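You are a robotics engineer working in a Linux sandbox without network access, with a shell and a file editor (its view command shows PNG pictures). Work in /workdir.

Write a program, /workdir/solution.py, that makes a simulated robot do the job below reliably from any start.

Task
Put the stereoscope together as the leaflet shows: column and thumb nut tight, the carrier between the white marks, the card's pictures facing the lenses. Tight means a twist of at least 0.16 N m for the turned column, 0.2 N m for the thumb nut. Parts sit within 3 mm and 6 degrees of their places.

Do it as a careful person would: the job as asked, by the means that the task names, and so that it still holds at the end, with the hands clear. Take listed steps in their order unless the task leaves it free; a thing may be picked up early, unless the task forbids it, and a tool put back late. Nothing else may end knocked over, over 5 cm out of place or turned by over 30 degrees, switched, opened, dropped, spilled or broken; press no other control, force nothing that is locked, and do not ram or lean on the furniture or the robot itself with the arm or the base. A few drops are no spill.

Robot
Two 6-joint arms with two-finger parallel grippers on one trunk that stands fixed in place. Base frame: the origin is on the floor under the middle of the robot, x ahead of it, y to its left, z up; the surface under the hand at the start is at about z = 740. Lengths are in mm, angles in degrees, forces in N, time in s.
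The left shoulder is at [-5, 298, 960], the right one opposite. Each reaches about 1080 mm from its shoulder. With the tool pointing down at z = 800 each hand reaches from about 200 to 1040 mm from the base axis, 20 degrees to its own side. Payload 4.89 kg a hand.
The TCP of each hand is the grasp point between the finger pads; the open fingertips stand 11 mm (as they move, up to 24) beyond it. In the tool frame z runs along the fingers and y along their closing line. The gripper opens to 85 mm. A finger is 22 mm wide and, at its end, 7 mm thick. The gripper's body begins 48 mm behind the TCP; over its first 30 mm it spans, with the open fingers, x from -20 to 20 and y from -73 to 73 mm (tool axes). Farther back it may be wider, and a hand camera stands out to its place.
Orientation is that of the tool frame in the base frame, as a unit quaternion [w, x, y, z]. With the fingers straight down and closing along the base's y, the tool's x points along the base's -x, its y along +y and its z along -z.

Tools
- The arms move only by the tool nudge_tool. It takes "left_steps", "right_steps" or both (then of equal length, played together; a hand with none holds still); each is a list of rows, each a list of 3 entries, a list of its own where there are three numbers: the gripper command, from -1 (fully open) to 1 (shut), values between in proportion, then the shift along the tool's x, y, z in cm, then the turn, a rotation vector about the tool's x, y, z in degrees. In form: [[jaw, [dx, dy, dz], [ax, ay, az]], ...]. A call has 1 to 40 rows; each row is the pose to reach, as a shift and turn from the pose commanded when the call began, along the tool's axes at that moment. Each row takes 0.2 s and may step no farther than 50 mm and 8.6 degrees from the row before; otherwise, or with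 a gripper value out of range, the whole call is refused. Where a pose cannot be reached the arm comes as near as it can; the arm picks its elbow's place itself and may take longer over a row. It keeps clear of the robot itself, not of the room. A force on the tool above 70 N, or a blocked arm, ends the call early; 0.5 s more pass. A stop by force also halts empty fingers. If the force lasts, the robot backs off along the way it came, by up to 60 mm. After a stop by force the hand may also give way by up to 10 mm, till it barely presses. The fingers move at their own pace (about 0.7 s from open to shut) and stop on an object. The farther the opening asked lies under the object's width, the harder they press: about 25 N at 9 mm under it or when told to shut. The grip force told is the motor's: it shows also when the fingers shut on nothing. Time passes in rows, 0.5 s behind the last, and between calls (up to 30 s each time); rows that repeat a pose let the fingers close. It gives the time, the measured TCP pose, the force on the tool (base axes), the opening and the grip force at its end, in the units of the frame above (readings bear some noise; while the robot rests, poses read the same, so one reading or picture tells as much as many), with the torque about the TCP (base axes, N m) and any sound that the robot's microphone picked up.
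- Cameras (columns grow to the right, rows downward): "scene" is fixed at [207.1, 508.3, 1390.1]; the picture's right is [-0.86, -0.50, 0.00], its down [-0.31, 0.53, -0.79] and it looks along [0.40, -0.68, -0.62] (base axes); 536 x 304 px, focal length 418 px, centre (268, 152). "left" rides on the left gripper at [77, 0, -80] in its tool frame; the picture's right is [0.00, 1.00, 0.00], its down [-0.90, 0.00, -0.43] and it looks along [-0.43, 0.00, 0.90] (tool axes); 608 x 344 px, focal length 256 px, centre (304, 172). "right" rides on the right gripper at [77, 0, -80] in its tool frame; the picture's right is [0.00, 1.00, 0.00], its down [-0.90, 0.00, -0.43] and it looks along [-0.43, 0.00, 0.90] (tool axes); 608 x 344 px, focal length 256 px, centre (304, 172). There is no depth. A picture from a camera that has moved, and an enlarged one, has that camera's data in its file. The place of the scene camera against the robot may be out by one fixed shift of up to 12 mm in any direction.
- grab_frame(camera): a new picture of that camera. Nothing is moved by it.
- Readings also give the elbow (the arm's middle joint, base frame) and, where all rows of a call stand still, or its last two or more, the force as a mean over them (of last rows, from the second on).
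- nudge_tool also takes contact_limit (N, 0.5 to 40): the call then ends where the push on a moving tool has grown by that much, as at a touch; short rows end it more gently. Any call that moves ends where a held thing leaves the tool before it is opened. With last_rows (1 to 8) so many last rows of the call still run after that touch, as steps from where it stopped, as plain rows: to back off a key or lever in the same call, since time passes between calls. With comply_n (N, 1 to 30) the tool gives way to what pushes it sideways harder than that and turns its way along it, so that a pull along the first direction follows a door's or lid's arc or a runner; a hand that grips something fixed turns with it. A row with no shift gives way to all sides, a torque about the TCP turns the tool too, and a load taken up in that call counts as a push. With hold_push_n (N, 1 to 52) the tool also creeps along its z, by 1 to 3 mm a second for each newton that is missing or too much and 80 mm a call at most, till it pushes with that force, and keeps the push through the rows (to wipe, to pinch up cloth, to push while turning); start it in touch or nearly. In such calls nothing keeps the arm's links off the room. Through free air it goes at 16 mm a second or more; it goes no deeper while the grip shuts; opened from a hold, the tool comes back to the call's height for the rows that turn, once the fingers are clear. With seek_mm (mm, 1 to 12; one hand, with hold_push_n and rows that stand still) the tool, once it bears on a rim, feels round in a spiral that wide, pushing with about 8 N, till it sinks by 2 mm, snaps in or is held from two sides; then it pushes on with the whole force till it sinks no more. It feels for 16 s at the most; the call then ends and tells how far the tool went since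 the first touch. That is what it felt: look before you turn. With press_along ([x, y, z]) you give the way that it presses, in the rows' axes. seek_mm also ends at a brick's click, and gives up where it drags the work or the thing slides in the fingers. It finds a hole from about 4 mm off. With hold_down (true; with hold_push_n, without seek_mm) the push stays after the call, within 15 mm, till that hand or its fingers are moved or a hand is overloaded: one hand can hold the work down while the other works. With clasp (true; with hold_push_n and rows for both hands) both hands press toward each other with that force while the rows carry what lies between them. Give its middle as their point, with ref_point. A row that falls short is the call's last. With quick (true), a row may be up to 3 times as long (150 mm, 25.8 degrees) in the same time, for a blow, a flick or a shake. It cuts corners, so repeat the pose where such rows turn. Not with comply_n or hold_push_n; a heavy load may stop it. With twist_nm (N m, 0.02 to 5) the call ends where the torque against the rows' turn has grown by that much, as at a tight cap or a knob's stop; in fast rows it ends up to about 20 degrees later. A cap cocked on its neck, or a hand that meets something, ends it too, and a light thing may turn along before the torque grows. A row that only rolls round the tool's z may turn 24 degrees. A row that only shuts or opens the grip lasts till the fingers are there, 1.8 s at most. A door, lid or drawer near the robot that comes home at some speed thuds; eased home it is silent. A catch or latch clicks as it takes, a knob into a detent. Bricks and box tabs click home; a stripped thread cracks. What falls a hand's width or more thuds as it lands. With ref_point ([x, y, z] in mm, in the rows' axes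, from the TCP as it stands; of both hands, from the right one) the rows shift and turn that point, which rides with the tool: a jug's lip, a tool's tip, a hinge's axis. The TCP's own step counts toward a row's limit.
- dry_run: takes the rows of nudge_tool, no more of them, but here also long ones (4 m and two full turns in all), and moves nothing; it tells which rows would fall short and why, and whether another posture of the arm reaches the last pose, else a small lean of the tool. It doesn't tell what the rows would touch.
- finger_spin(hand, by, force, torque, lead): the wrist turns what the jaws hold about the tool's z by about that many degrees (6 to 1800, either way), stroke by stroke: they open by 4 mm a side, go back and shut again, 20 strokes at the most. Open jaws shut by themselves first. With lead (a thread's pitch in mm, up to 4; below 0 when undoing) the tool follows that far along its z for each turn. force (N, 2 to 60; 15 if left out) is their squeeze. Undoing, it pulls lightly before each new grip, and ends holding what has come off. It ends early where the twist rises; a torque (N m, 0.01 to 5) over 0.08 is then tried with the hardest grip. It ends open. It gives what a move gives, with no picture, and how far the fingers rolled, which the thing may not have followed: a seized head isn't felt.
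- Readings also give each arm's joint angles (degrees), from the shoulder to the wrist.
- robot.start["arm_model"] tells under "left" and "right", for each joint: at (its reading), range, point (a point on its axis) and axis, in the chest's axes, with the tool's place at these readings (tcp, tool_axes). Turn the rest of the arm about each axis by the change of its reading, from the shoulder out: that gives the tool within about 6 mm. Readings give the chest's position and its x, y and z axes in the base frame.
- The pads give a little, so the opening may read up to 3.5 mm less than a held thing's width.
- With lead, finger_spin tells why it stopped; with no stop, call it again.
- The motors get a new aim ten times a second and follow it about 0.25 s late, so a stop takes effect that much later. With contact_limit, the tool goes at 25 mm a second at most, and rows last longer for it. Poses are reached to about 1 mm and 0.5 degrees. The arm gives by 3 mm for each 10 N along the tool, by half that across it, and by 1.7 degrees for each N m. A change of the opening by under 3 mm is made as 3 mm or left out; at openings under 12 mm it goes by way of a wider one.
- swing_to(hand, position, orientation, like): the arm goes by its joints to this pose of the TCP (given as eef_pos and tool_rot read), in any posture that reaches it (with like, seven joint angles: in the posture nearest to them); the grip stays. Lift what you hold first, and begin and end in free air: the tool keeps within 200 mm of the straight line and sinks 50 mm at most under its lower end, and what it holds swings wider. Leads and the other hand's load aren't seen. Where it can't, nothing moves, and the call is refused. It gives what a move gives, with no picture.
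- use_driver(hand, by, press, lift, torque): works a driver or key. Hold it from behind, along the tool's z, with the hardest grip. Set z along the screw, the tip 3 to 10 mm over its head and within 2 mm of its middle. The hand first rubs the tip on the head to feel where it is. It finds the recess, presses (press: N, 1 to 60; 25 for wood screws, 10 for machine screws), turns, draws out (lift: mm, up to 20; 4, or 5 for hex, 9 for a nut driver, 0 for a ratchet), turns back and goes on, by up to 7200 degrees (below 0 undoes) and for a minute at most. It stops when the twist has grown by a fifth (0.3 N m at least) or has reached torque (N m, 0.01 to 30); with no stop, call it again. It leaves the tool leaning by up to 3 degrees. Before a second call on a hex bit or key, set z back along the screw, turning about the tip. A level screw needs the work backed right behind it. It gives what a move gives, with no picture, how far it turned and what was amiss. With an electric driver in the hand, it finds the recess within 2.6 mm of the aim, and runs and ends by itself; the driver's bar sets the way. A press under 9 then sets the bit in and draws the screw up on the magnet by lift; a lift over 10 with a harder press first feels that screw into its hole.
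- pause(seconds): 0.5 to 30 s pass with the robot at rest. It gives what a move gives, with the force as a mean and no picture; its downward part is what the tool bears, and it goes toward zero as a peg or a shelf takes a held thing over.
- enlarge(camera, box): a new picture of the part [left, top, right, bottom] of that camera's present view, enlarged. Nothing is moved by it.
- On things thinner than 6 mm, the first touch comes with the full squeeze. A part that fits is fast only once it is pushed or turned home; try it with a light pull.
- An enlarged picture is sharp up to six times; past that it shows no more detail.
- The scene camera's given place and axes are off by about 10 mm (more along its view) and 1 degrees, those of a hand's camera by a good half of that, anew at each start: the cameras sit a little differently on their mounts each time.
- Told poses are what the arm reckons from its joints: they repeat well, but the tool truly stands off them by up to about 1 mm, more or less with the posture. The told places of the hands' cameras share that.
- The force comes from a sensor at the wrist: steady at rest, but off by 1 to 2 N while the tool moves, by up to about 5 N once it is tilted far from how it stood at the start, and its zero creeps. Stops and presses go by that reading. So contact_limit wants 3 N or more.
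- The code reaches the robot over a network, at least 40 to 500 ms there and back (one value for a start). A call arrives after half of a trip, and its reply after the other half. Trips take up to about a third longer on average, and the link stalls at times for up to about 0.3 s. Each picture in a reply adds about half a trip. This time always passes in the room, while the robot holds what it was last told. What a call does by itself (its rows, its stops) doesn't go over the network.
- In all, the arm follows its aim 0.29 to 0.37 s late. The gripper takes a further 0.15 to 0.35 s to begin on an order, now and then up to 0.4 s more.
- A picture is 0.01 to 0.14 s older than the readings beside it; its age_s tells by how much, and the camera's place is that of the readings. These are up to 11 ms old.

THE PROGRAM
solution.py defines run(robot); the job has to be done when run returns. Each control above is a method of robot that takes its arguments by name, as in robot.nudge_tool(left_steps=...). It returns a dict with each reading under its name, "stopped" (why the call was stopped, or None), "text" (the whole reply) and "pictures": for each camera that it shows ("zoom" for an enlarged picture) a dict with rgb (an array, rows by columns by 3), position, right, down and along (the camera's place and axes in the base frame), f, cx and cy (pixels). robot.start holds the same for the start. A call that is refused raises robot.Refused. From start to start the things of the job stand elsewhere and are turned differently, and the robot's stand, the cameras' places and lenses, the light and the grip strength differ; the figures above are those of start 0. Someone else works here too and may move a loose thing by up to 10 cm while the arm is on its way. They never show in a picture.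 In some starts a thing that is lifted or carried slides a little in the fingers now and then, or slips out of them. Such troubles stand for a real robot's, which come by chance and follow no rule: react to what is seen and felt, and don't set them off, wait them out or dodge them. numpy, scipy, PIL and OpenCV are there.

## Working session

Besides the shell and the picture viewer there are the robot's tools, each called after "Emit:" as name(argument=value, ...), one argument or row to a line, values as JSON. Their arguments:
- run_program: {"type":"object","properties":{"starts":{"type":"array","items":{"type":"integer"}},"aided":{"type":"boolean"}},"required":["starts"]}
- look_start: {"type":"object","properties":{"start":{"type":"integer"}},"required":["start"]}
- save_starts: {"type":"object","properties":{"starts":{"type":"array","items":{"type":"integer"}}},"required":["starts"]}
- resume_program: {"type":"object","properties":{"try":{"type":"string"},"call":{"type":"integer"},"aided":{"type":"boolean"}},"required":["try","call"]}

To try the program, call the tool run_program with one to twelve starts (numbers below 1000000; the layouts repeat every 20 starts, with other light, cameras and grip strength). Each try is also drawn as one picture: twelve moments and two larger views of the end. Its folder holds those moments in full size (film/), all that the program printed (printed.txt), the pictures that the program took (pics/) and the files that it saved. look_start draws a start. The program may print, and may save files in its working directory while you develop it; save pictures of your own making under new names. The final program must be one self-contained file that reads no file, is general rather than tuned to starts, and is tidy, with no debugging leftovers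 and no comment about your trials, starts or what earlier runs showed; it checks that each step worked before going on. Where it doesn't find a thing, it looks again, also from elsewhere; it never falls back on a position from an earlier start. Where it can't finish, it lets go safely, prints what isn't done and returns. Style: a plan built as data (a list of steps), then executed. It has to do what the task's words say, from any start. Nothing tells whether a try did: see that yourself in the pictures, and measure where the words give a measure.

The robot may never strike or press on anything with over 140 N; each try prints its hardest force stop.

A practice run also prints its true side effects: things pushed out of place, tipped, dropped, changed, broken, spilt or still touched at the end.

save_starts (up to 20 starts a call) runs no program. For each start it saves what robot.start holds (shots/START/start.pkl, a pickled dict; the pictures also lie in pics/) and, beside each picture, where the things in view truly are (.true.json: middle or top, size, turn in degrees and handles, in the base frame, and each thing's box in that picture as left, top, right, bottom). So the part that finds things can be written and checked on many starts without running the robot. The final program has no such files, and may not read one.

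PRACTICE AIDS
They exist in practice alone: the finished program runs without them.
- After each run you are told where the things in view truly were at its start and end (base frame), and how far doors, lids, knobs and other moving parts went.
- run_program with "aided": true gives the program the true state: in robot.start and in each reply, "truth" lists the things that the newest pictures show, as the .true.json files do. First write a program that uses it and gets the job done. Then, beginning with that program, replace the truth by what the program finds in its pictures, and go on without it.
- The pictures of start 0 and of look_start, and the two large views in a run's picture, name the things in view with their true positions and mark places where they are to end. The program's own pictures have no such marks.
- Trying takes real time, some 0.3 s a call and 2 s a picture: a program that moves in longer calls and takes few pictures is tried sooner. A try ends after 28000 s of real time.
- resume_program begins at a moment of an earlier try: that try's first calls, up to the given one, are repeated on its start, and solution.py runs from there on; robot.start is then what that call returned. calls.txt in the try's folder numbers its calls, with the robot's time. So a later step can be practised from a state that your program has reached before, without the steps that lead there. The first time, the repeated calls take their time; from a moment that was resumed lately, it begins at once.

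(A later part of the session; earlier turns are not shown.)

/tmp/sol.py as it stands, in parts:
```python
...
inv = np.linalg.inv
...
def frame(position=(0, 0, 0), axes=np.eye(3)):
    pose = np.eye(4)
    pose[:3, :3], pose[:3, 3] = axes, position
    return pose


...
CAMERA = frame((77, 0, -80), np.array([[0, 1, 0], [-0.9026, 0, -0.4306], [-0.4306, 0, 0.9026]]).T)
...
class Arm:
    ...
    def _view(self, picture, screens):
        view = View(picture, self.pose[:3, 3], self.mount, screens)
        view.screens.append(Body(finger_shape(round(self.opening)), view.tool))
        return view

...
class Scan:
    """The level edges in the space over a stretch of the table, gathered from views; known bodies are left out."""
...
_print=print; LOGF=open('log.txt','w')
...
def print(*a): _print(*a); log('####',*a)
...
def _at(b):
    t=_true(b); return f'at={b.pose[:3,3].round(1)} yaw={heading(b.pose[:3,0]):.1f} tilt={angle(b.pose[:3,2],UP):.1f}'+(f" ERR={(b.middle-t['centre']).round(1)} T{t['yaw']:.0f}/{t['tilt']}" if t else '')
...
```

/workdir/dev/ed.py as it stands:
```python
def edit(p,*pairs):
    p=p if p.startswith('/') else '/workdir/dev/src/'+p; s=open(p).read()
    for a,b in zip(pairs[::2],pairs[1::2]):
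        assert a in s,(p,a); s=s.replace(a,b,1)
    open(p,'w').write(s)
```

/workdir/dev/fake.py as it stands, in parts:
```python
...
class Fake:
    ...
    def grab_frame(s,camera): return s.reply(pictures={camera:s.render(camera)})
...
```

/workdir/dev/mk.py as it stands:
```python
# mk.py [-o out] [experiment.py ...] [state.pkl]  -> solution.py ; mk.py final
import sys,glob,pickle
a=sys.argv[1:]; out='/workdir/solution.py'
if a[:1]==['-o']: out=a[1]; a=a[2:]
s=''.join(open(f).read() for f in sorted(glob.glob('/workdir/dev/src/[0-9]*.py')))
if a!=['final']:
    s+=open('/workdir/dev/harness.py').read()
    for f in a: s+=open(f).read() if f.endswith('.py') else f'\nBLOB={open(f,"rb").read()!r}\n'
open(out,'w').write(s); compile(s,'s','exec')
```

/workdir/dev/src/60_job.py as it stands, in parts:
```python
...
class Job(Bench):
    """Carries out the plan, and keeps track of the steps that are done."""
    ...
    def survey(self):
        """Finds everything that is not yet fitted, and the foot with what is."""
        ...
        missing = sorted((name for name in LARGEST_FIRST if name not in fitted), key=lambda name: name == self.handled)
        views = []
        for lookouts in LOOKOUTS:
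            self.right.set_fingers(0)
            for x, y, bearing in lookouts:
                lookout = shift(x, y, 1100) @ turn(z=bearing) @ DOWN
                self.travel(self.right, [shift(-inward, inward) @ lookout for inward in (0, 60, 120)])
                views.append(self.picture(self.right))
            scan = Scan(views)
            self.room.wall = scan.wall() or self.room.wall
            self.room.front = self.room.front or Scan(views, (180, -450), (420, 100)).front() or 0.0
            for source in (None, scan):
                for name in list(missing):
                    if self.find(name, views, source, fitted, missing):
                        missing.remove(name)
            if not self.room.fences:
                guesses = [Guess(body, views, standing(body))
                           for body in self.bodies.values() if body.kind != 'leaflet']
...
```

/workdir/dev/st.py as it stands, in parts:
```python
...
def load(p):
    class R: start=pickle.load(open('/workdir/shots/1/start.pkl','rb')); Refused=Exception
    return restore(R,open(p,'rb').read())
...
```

View /tmp/m.png

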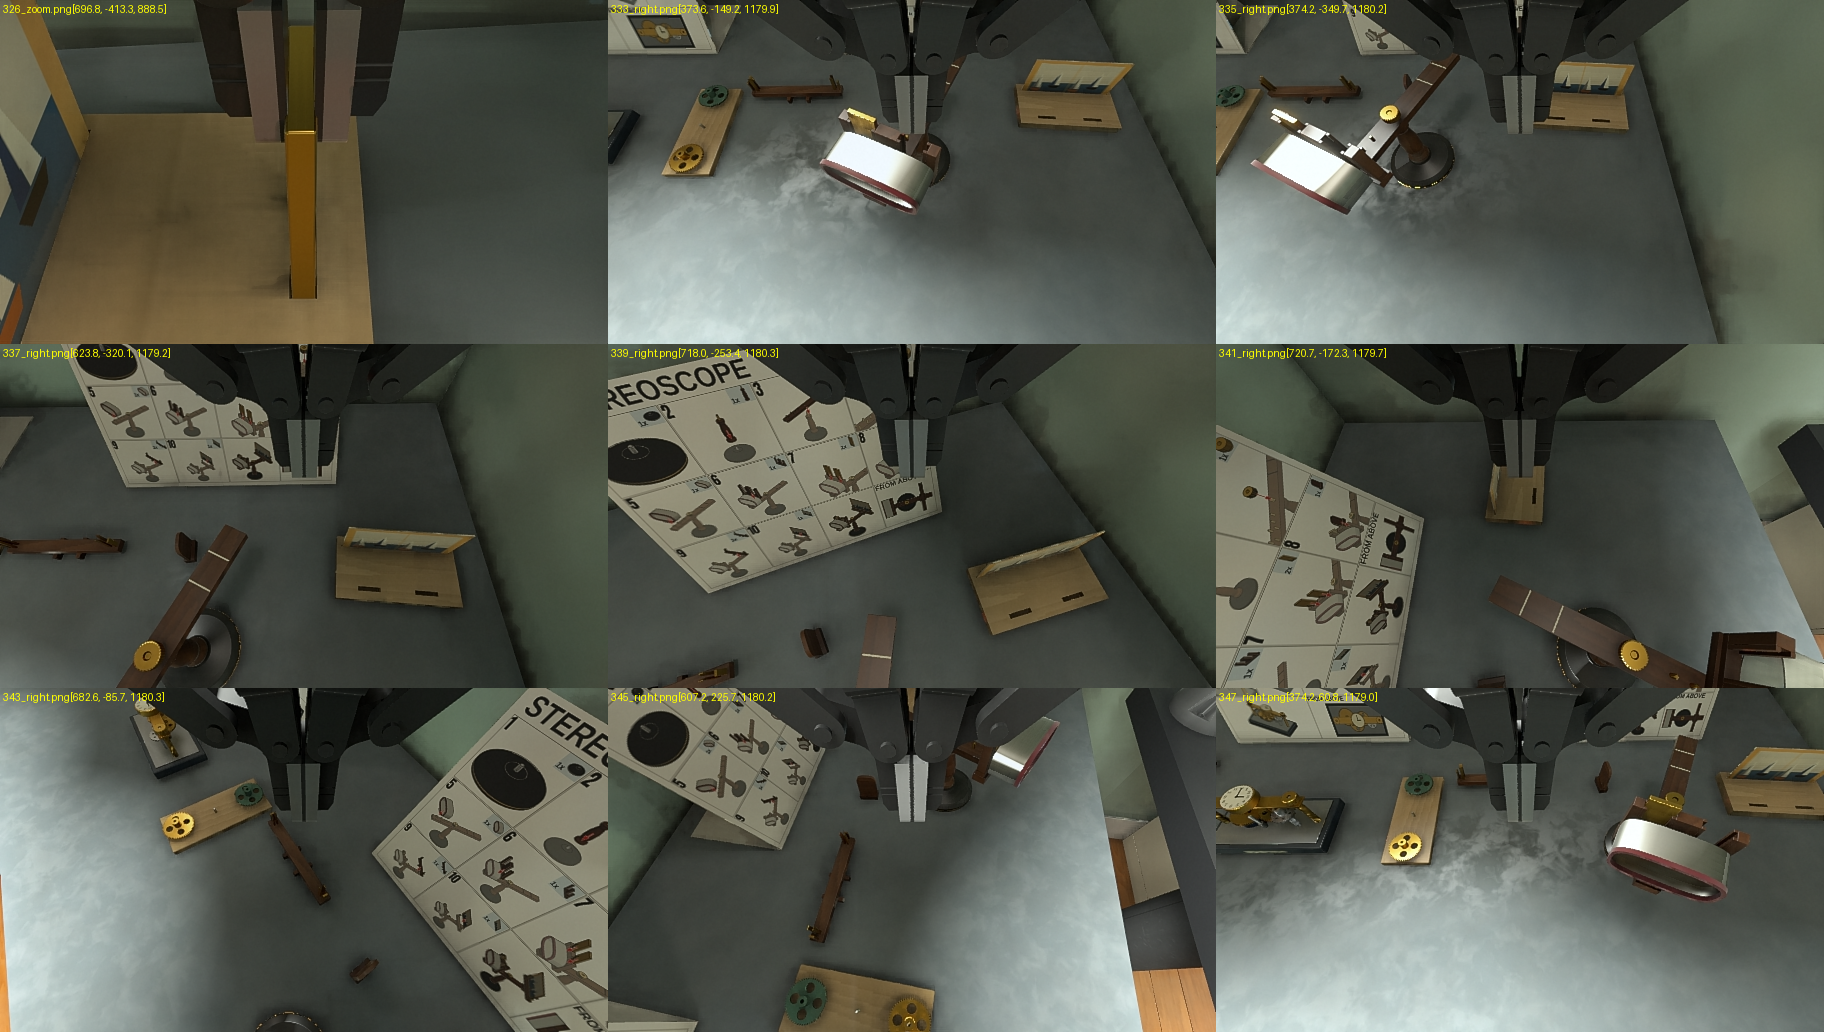

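View /tmp/m2.png

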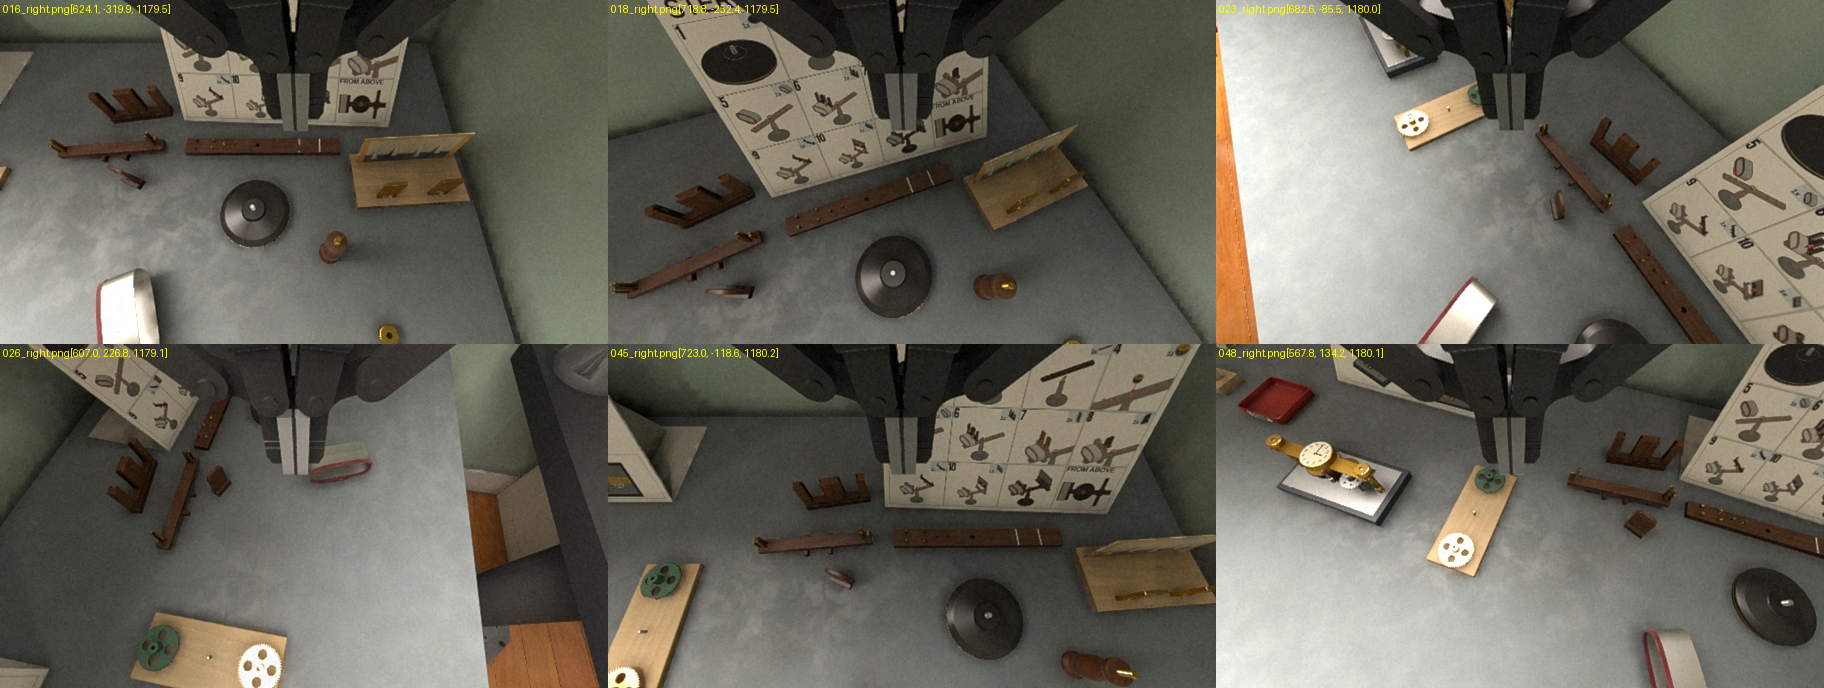

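```bash
cd /workdir; cat > /tmp/r326.py <<'EOF'
exec(open('/workdir/dev/st.py').read())
import json
S=sys.argv[1]; RUN=glob.glob(f'/workdir/runs/0[45]*_start{S}')[-1]
class R: start=pickle.load(open('/workdir/shots/326/start.pkl','rb')); Refused=Exception
F=sorted(glob.glob(RUN+'/pics/*.png'),key=lambda f:int(os.path.basename(f).split('_')[0]))
def pic(f):
    p=json.load(open(f[:-4]+'.json')); p['rgb']=np.array(Image.open(f).convert('RGB')); return p
def setp(j,p):
    ax=Rotation.from_matrix(np.c_[p['right'],p['down'],p['along']]).as_matrix(); t=frame(p['position'],ax)@inv(CAMERA)
    q=Rotation.from_matrix(t[:3,:3]).as_quat(); j.link.readings.update(right_eef_pos=t[:3,3].tolist(),right_tool_rot=[q[3],*q[:3]])
j=Job(R); F=[f for f in F if not os.path.basename(f).startswith('000')]
def travel(*a):
    if not F: raise SystemExit
    setp(j,pic(F[0]))
j.travel=travel
j.right.set_fingers=lambda o:j.link.readings.update(right_opening=o)
def picture(screens,points=None):
    p=pic(F.pop(0)); setp(j,p); return j.right._view(p,screens)
j.right.picture=picture
for i in range(int(sys.argv[2])):
    try: j.survey(); break
    except Trouble as e: _print(e)
_print({k:_at(b) for k,b in j.bodies.items()})
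EOF
time python3 /tmp/r326.py 326 2; grep -v "^    call" /tmp/st/log.txt | cut -c1-170
```

```text
not found: board
not found: board
{'foot': 'at=[ 748.4 -239.4  740. ] yaw=-16.3 tilt=0.0', 'holder': 'at=[ 812.6 -512.   740. ] yaw=3.6 tilt=0.0', 'leaflet': 'at=[ 937.9 -284.7  740. ] yaw=-2.1 tilt=0.0', 'rail': 'at=[ 880.2 -234.2  740. ] yaw=-89.9 tilt=0.0', 'hood': 'at=[589.3 -84.3 740. ] yaw=-67.2 tilt=0.0', 'nut': 'at=[ 566.5 -443.7  740. ] yaw=-13.8 tilt=0.0', 'column': 'at=[ 681.7 -366.7  740. ] yaw=-14.2 tilt=0.0', 'carrier': 'at=[869.   38.9 740. ] yaw=4.6 tilt=0.0', 'fin': 'at=[807.8  -9.5 740. ] yaw=66.5 tilt=0.0', 'card': 'at=[ 846.8 -509.9  746. ] yaw=3.2 tilt=0.0', 'lens 1': 'at=[ 774.9 -469.   746. ] yaw=6.2 tilt=0.0', 'lens 2': 'at=[ 780.8 -559.3  746. ] yaw=5.9 tilt=0.0'}
  calibrate: right [-3.11 -2.53  0.27  0.43 -0.37  0.07] [0.75, 0.73] cpu=6.4
  examine foot n=8 e=0.73 c=0.67 d=[-0.5  0.1 -1.9  0.   0.2 -0.9] at=[ 746.5 -238.8  738.1] yaw=-15.9 tilt=0.2
  examine holder n=8 e=0.58 c=0.59 d=[ 0.2 -1.9 -1.7 -0.2 -0.1  0.9] at=[ 810.3 -510.9  738.3] yaw=3.5 tilt=0.2
  examine leaflet n=8 e=0.65 c=0.66 d=[-0.4  0.6  0.5  0.  -0.  -0.1] at=[ 935.1 -286.1  740.5] yaw=-2.1 tilt=0.0
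  examine rail n=8 e=0.73 c=0.69 d=[ 19.6  -0.5  -2.8  -0.    0.  179.8] at=[ 879.5 -232.4  737.2] yaw=-90.2 tilt=0.0
  examine hood n=8 e=0.65 c=0.69 d=[  1.   -2.4  -1.    0.   -0.  179.7] at=[586.8 -84.2 739. ] yaw=-67.6 tilt=0.0
  examine nut n=8 e=0.67 c=0.68 d=[ 0.4 -0.1 -0.7  0.  -0.   0.7] at=[ 564.3 -443.2  739.3] yaw=-14.3 tilt=0.0
  examine column n=8 e=0.69 c=0.61 d=[ 2.1 -0.6 -1.6 -0.   0.   2.2] at=[ 679.9 -366.2  738.4] yaw=-12.8 tilt=0.1
  examine carrier n=8 e=0.64 c=0.55 d=[-0.   0.6 -2.7 -0.1 -0.   0.6] at=[866.9  40.6 737.3] yaw=4.8 tilt=0.1
  examine board n=8 e=0.24 c=0.30 d=[ 1.2  2.5 -1.2 -0.   0.  -3.6] at=[782.6 240.  738.8] yaw=-89.6 tilt=0.0
  examine board n=8 e=0.26 c=0.37 d=[ 0.7  1.8 -0.8  0.  -0.  -2. ] at=[ 747.5 -513.1  739.2] yaw=4.0 tilt=0.0
  examine board n=8 e=0.25 c=0.37 d=[-2.8  6.3  0.4  0.   0.  -0.5] at=[ 863.5 -509.1  740.4] yaw=5.5 tilt=0.0
  examine board n=8 e=0.29 c=0.28 d=[ 0.6 -0.8 -1.2  2.2  1.   1.6] at=[ 935.2 -376.2  750.6] yaw=-21.2 tilt=94.3
  examine board n=8 e=0.29 c=0.28 d=[ 0.6  0.1  0.9  1.8 -2.5  1.3] at=[933.7   8.6 750.5] yaw=132.1 tilt=90.8
  examine board n=8 e=0.26 c=0.28 d=[ 0.8 -4.2  0.  -2.1 -2.4  4.9] at=[767.9 233.9 750.4] yaw=-171.5 tilt=90.7
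  examine fin n=8 e=0.64 c=0.57 d=[ 2.9 -0.3 -1.2  0.  -0.  -0.5] at=[805.4  -8.4 738.8] yaw=67.0 tilt=0.0
  examine card n=8 e=0.81 c=0.78 facing=2.90 d=[ 0.9 -1.9 -2.  -0.6  0.7 -0.5] at=[ 846.2 -510.6  744. ] yaw=3.0 tilt=0.9
  examine lens n=8 e=0.62 c=0.68 d=[ 0.4 -0.3 -0.7 -0.7 -0.5  2.7] at=[ 773.  -468.4  745.3] yaw=6.3 tilt=0.9
  examine lens n=8 e=0.72 c=0.62 d=[-0.3  0.1 -0.9 -0.5  0.3  2.3] at=[ 777.8 -557.9  745.1] yaw=5.9 tilt=0.6
  examine board n=14 e=0.31 c=0.54 d=[-4.6 -2.4 -0.2 -0.  -0.  -1.7] at=[ 874.5 -214.6  739.8] yaw=0.3 tilt=0.0
  examine board n=14 e=0.22 c=0.39 d=[-1.8  0.6 -0.9 -0.  -0.  -1.8] at=[ 850.2 -262.4  739.1] yaw=0.2 tilt=0.0
  examine board n=14 e=0.22 c=0.38 d=[-1.7  1.  -1.   0.  -0.1 -1.8] at=[ 850.3 -247.   739. ] yaw=0.2 tilt=0.1
  examine board n=14 e=0.29 c=0.30 d=[-1.  -0.3 -0.2  2.1  1.   0.7] at=[ 937.1 -376.7  752.1] yaw=-9.8 tilt=94.2
  examine board n=14 e=0.34 c=0.31 d=[-0.2 -0.7  1.   0.4  0.4  2.9] at=[949.   13.9 751.3] yaw=153.1 tilt=93.7
  examine board n=14 e=0.23 c=0.29 d=[ 0.3  1.5  4.2  2.3  0.3 -0.1] at=[725.7 232.2 750.6] yaw=-86.8 tilt=93.5
  examine foot n=8 e=0.80 c=0.66 d=[-0.  -0.1 -0.1 -0.   0.1  0. ] at=[ 748.4 -239.4  739.5] yaw=-16.3 tilt=0.7
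  examine holder n=8 e=0.61 c=0.58 d=[ 0.2 -0.4 -0.  -0.1 -0.1  0.1] at=[ 812.6 -512.   739.6] yaw=3.6 tilt=0.4
  examine leaflet n=8 e=0.71 c=0.61 d=[ 2.7  1.4  1.1  0.1  0.  -0. ] at=[ 937.9 -284.7  741.1] yaw=-2.1 tilt=0.1
  examine rail n=8 e=0.83 c=0.66 d=[ 0.1 -0.1  0.1 -0.  -0.  -0. ] at=[ 880.2 -234.2  739.8] yaw=-89.9 tilt=0.0
  examine hood n=8 e=0.74 c=0.70 d=[ 0.1  0.1 -0.3  0.  -0.   0.2] at=[589.3 -84.3 739.6] yaw=-67.2 tilt=0.1
  examine nut n=8 e=0.72 c=0.67 d=[ 0.  -0.  -0.1 -0.  -0.  -0.3] at=[ 566.5 -443.7  739.2] yaw=-13.8 tilt=0.0
  examine column n=8 e=0.72 c=0.62 d=[ 0.1 -0.   0.2 -0.  -0.  -0.7] at=[ 681.7 -366.7  739.1] yaw=-14.2 tilt=0.2
  examine carrier n=8 e=0.71 c=0.56 d=[ 0.2 -0.1 -0.3 -0.  -0.1  0. ] at=[869.   38.9 738.4] yaw=4.6 tilt=0.3
  examine fin n=8 e=0.72 c=0.57 d=[ 0.1 -0.4 -0.6 -0.  -0.   0.2] at=[807.8  -9.5 738.9] yaw=66.5 tilt=0.1
  examine card n=8 e=0.84 c=0.75 facing=2.97 d=[ 0.3  0.1  0.2  0.2 -0.2 -0.1] at=[ 846.8 -509.9  746.3] yaw=3.2 tilt=0.8
  examine lens n=8 e=0.67 c=0.65 d=[-0.5  0.2  0.1 -0.   0.4 -0.1] at=[ 774.9 -469.   744.9] yaw=6.2 tilt=0.9
  examine lens n=8 e=0.74 c=0.60 d=[ 0.1 -0.  -0.1  0.6 -0.  -0.1] at=[ 780.8 -559.3  745.1] yaw=5.9 tilt=0.9
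  examine board n=8 e=0.16 c=0.61 d=[-2.3 -0.5  0.1  0.  -0.  -1.5] at=[ 876.7 -236.5  740.1] yaw=0.5 tilt=0.0
  examine board n=8 e=0.25 c=0.37 d=[-2.1  0.9 -0.4  0.  -0.1 -1.9] at=[ 849.9 -259.2  739.6] yaw=0.1 tilt=0.1
  examine board n=8 e=0.25 c=0.36 d=[-0.3 -1.   0.  -0.  -0.1 -2.9] at=[ 749.8 -519.   740. ] yaw=3.1 tilt=0.1
  examine board n=8 e=0.30 c=0.31 d=[ 0.7  1.2 -0.3  2.4  0.1  0.8] at=[ 937.2 -378.2  750.5] yaw=-13.8 tilt=93.3
  examine board n=8 e=0.29 c=0.27 d=[-1.8 -3.1  5.5 -8.4  2.7  1.2] at=[942.    9.4 752.6] yaw=-177.9 tilt=95.8
  examine board n=8 e=0.20 c=0.21 d=[ 2.5 -0.6 -0.1 -0.1 -3.  -4. ] at=[ 850.5 -407.9  748.6] yaw=2.6 tilt=90.2
  examine board n=14 e=0.22 c=0.37 d=[-1.8 -0.2 -0.9  0.  -0.  -1.7] at=[ 850.2 -257.2  739.1] yaw=0.3 tilt=0.0
  examine board n=14 e=0.20 c=0.38 d=[-0.2  0.5 -0.7  0.  -0.   0.9] at=[ 851.7 -187.5  739.3] yaw=2.9 tilt=0.0
  examine board n=14 e=0.20 c=0.42 d=[ 0.4  0.1  0.9  0.  -0.1  0.6] at=[855.4   1.2 740.9] yaw=6.6 tilt=0.1
  examine board n=14 e=0.27 c=0.27 d=[ 0.1  2.2 -0.4  3.9  0.1  3.2] at=[ 937.4 -379.2  751.1] yaw=-44.1 tilt=93.5
  examine board n=14 e=0.35 c=0.29 d=[ 0.6 -1.5  1.2 -0.6  0.   4.3] at=[949.4  13.1 750.5] yaw=139.4 tilt=93.2
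  examine board n=14 e=0.20 c=0.21 d=[ 2.8 -0.4 -0.3 -0.6 -3.1 -5.1] at=[ 850.3 -408.1  748.4] yaw=5.2 tilt=90.1
real	1m26.413s
user	1m35.544s
sys	0m1.893s
```

```bash
cd /workdir; cp -r dev/src /tmp/src_v2; cat > /tmp/ed8.py <<'EOF'
exec(open('/workdir/dev/ed.py').read())
edit('60_job.py',"            scan = Scan(views)\n","            scan = Scan(views, known=[body for name, body in self.bodies.items() if name not in missing + fitted])\n")
EOF
python3 /tmp/ed8.py; cat >> /tmp/r326.py <<'EOF'
EOF
time python3 /tmp/r326.py 326 1; grep -v "^    call" /tmp/st/log.txt | grep board | cut -c1-170
```

```text
{'foot': 'at=[ 748.5 -239.3  739.6] yaw=-16.3 tilt=0.6', 'holder': 'at=[ 812.5 -511.6  739.7] yaw=3.5 tilt=0.3', 'leaflet': 'at=[ 935.1 -286.1  740. ] yaw=-2.1 tilt=0.0', 'rail': 'at=[ 880.3 -234.1  739.8] yaw=-89.9 tilt=0.0', 'hood': 'at=[589.1 -84.3 740. ] yaw=-67.4 tilt=0.1', 'nut': 'at=[ 566.5 -443.6  739.3] yaw=-13.5 tilt=0.0', 'column': 'at=[ 681.7 -366.7  738.9] yaw=-13.5 tilt=0.2', 'carrier': 'at=[868.8  39.  738.8] yaw=4.5 tilt=0.3', 'fin': 'at=[807.4  -9.4 739.5] yaw=66.2 tilt=0.1', 'card': 'at=[ 846.6 -510.   746.2] yaw=3.3 tilt=1.1', 'lens 1': 'at=[ 775.4 -469.1  744.9] yaw=6.3 tilt=1.1', 'lens 2': 'at=[ 780.8 -559.2  745.3] yaw=6.0 tilt=1.4', 'board': 'at=[959.5  13.8 739.1] yaw=9.0 tilt=0.4'}
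  examine board n=8 e=0.24 c=0.30 d=[ 1.2  2.5 -1.2 -0.   0.  -3.6] at=[782.6 240.  738.8] yaw=-89.6 tilt=0.0
  examine board n=8 e=0.26 c=0.37 d=[ 0.7  1.8 -0.8  0.  -0.  -2. ] at=[ 747.5 -513.1  739.2] yaw=4.0 tilt=0.0
  examine board n=8 e=0.25 c=0.37 d=[-2.8  6.3  0.4  0.   0.  -0.5] at=[ 863.5 -509.1  740.4] yaw=5.5 tilt=0.0
  examine board n=8 e=0.29 c=0.28 d=[ 0.6 -0.8 -1.2  2.2  1.   1.6] at=[ 935.2 -376.2  750.6] yaw=-21.2 tilt=94.3
  examine board n=8 e=0.29 c=0.28 d=[ 0.6  0.1  0.9  1.8 -2.5  1.3] at=[933.7   8.6 750.5] yaw=132.1 tilt=90.8
  examine board n=8 e=0.26 c=0.28 d=[ 0.8 -4.2  0.  -2.1 -2.4  4.9] at=[767.9 233.9 750.4] yaw=-171.5 tilt=90.7
  examine board n=14 e=0.26 c=0.30 d=[-3.9  3.1 -0.4 -0.1  0.1  0.1] at=[783.1 241.9 739.6] yaw=-89.9 tilt=0.1
  examine board n=14 e=0.75 c=0.38 d=[-0.4  0.6 -0.6 -0.  -0.3 -1. ] at=[959.5  13.5 739.4] yaw=9.0 tilt=0.3
  examine board n=14 e=0.32 c=0.28 d=[ 3.7  1.3 -0.1  0.1 -0.1  3.9] at=[686.  241.8 739.9] yaw=89.9 tilt=0.1
  examine board n=14 e=0.34 c=0.31 d=[-0.2 -0.7  1.   0.4  0.4  2.9] at=[949.   13.9 751.3] yaw=153.1 tilt=93.7
  examine board n=14 e=0.23 c=0.29 d=[ 0.3  1.5  4.2  2.3  0.3 -0.1] at=[725.7 232.2 750.6] yaw=-86.8 tilt=93.5
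  examine board n=14 e=0.20 c=0.25 d=[-0.4  4.3  1.3  1.6 -1.3  2.8] at=[697.  227.  751.5] yaw=-151.6 tilt=92.0
real	0m39.658s
user	0m44.050s
sys	0m0.726s
```

```bash
cd /workdir; cat > solution.py <<'EOF'
def run(robot):
    s = robot.start
    print({k: s[k] for k in ('time_s', 'right_eef_pos', 'right_tool_rot', 'right_opening', 'stopped')})
    print(s['text'][-600:])
    for cam in ('right', 'scene', 'left'):
        r = robot.grab_frame(camera=cam)
        print(cam, [(t['name'], t['centre']) for t in r.get('truth', []) if 'framed' in t['name']])
EOF
```

```text
(no output)
```

Emit:
resume_program(
  try="053_start224",
  call=290,
  aided=true,
)

```text
start 224: the program ran to its end; ended at 597 s after 3 calls; force stops 0; side effects: stereo lens1 on the floor; picture: runs/054_start224/film.png
truly, at the start (base frame, mm): iron foot middle [608.0, -160.0, 759.0], turned 177.0 degrees; slide rail middle [853.0, -179.0, 751.0], turned -93.0 degrees; eye hood middle [552.0, -28.0, 771.0], turned -58.0 degrees; lens board middle [670.0, 114.0, 777.0], turned 129.0 degrees; framed lens middle [697.0, -420.0, 779.0], turned -4.0 degrees; framed lens middle [690.0, -509.0, 779.0], turned -4.0 degrees; dividing fin middle [764.0, -116.0, 770.0], turned 8.0 degrees; card carrier middle [770.0, 99.0, 769.0], turned 0.0 degrees; stereo card middle [763.0, -470.0, 790.0], turned -4.0 degrees; turned column middle [478.0, -252.0, 799.0], turned -58.0 degrees; thumb nut middle [594.0, -304.0, 747.0], turned -115.0 degrees; slotted holder middle [728.0, -467.0, 748.0], turned -94.0 degrees; new wheel middle [605.0, 275.0, 764.0], turned -90.0 degrees; peg board middle [680.0, 275.0, 752.0], turned -90.0 degrees; corroded wheel middle [755.0, 275.0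, 764.0], turned -90.0 degrees
truly, at the end (base frame, mm): iron foot middle [608.0, -160.0, 759.0], turned 176.0 degrees; slide rail middle [618.0, -164.0, 871.0], turned -26.0 degrees; eye hood middle [502.0, -108.0, 903.0], turned -26.0 degrees; lens board middle [532.0, -122.0, 909.0], turned 154.0 degrees; framed lens middle [546.0, -95.0, 925.0], turned 154.0 degrees; dividing fin middle [764.0, -116.0, 770.0], turned 8.0 degrees; card carrier middle [770.0, 99.0, 769.0], turned 0.0 degrees; stereo card middle [763.0, -470.0, 790.0], turned -4.0 degrees; turned column middle [608.0, -160.0, 825.0], turned 107.0 degrees; thumb nut middle [608.0, -160.0, 879.0], turned 49.0 degrees; knurled nut middle [660.0, 452.0, 831.0], turned -90.0 degrees; slotted holder middle [728.0, -467.0, 748.0], turned -94.0 degrees; escape wheel middle [651.0, 487.0, 805.0], turned -90.0 degrees; dial bridge middle [660.0, 540.0, 830.0], turned -90.0 degrees; new wheel middle [605.0, 275.0, 764.0], turned -90.0 degrees
{'time_s': 596.2, 'right_eef_pos': [480.7, -258.1, 1027.3], 'right_tool_rot': [0.046, -0.239, 0.969, 0.04], 'right_opening': 0.0, 'stopped': 'stopped in row 21 (right hand): the held thing left the tool; the commanded pose is now the measured one'}
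37.0]
right_eef_pos: [480.7, -258.1, 1027.3]
right_tool_rot: [0.046, -0.239, 0.969, 0.04]
right_wrist_force: [0.4, 1.0, 0.7]
right_ft_torque: [-0.14, 0.04, 0.01]
right_opening: 0.0
right_finger_force: 21.0
right_joint angles: [0.6, -9.2, 0.0, 116.9, 111.8, 84.4, -27.0]
right_elbow: [-8.1, -414.1, 1379.8]
right joints allow a turn about the tool's z of: [200.0, -140.0]
chest position: [0.1, -0.0, 959.9]
chest axes: [[1.0, 0.0, -0.0001], [0.0, 1.0, 0.0001], [0.0001, -0.0001, 1.0]]
heard: thud
stopped in row 21 (right hand): the held thing left the tool; the commanded pose is now the measured one
right [('framed lens', [546.0, -95.0, 925.0]), ('framed lens', [-73.0, -383.0, 133.0])]
scene [('framed lens', [546.0, -95.0, 925.0])]
left [('framed lens', [546.0, -95.0, 925.0])]
```

```bash
cd /workdir; python3 dev/mk.py final; ls -d runs/05[4-9]*; ls runs/054*/pics | tail
```

```text
runs/054_start224
332_right.json
332_right.png
333_scene.json
333_scene.png
334_left.json
334_left.png
```

```bash
cd /workdir; ls -la solution.py; diff solution.py /tmp/final_v2.py; python3 -c "import ast;ast.parse(open('solution.py').read());print('ok')"; wc -l solution.py
```

```text
-rw-r--r-- 1 agent agent 120633 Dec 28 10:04 solution.py
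1941c1941
<             scan = Scan(views, known=[body for name, body in self.bodies.items() if name not in missing + fitted])
---
>             scan = Scan(views)
ok
2306 solution.py
```

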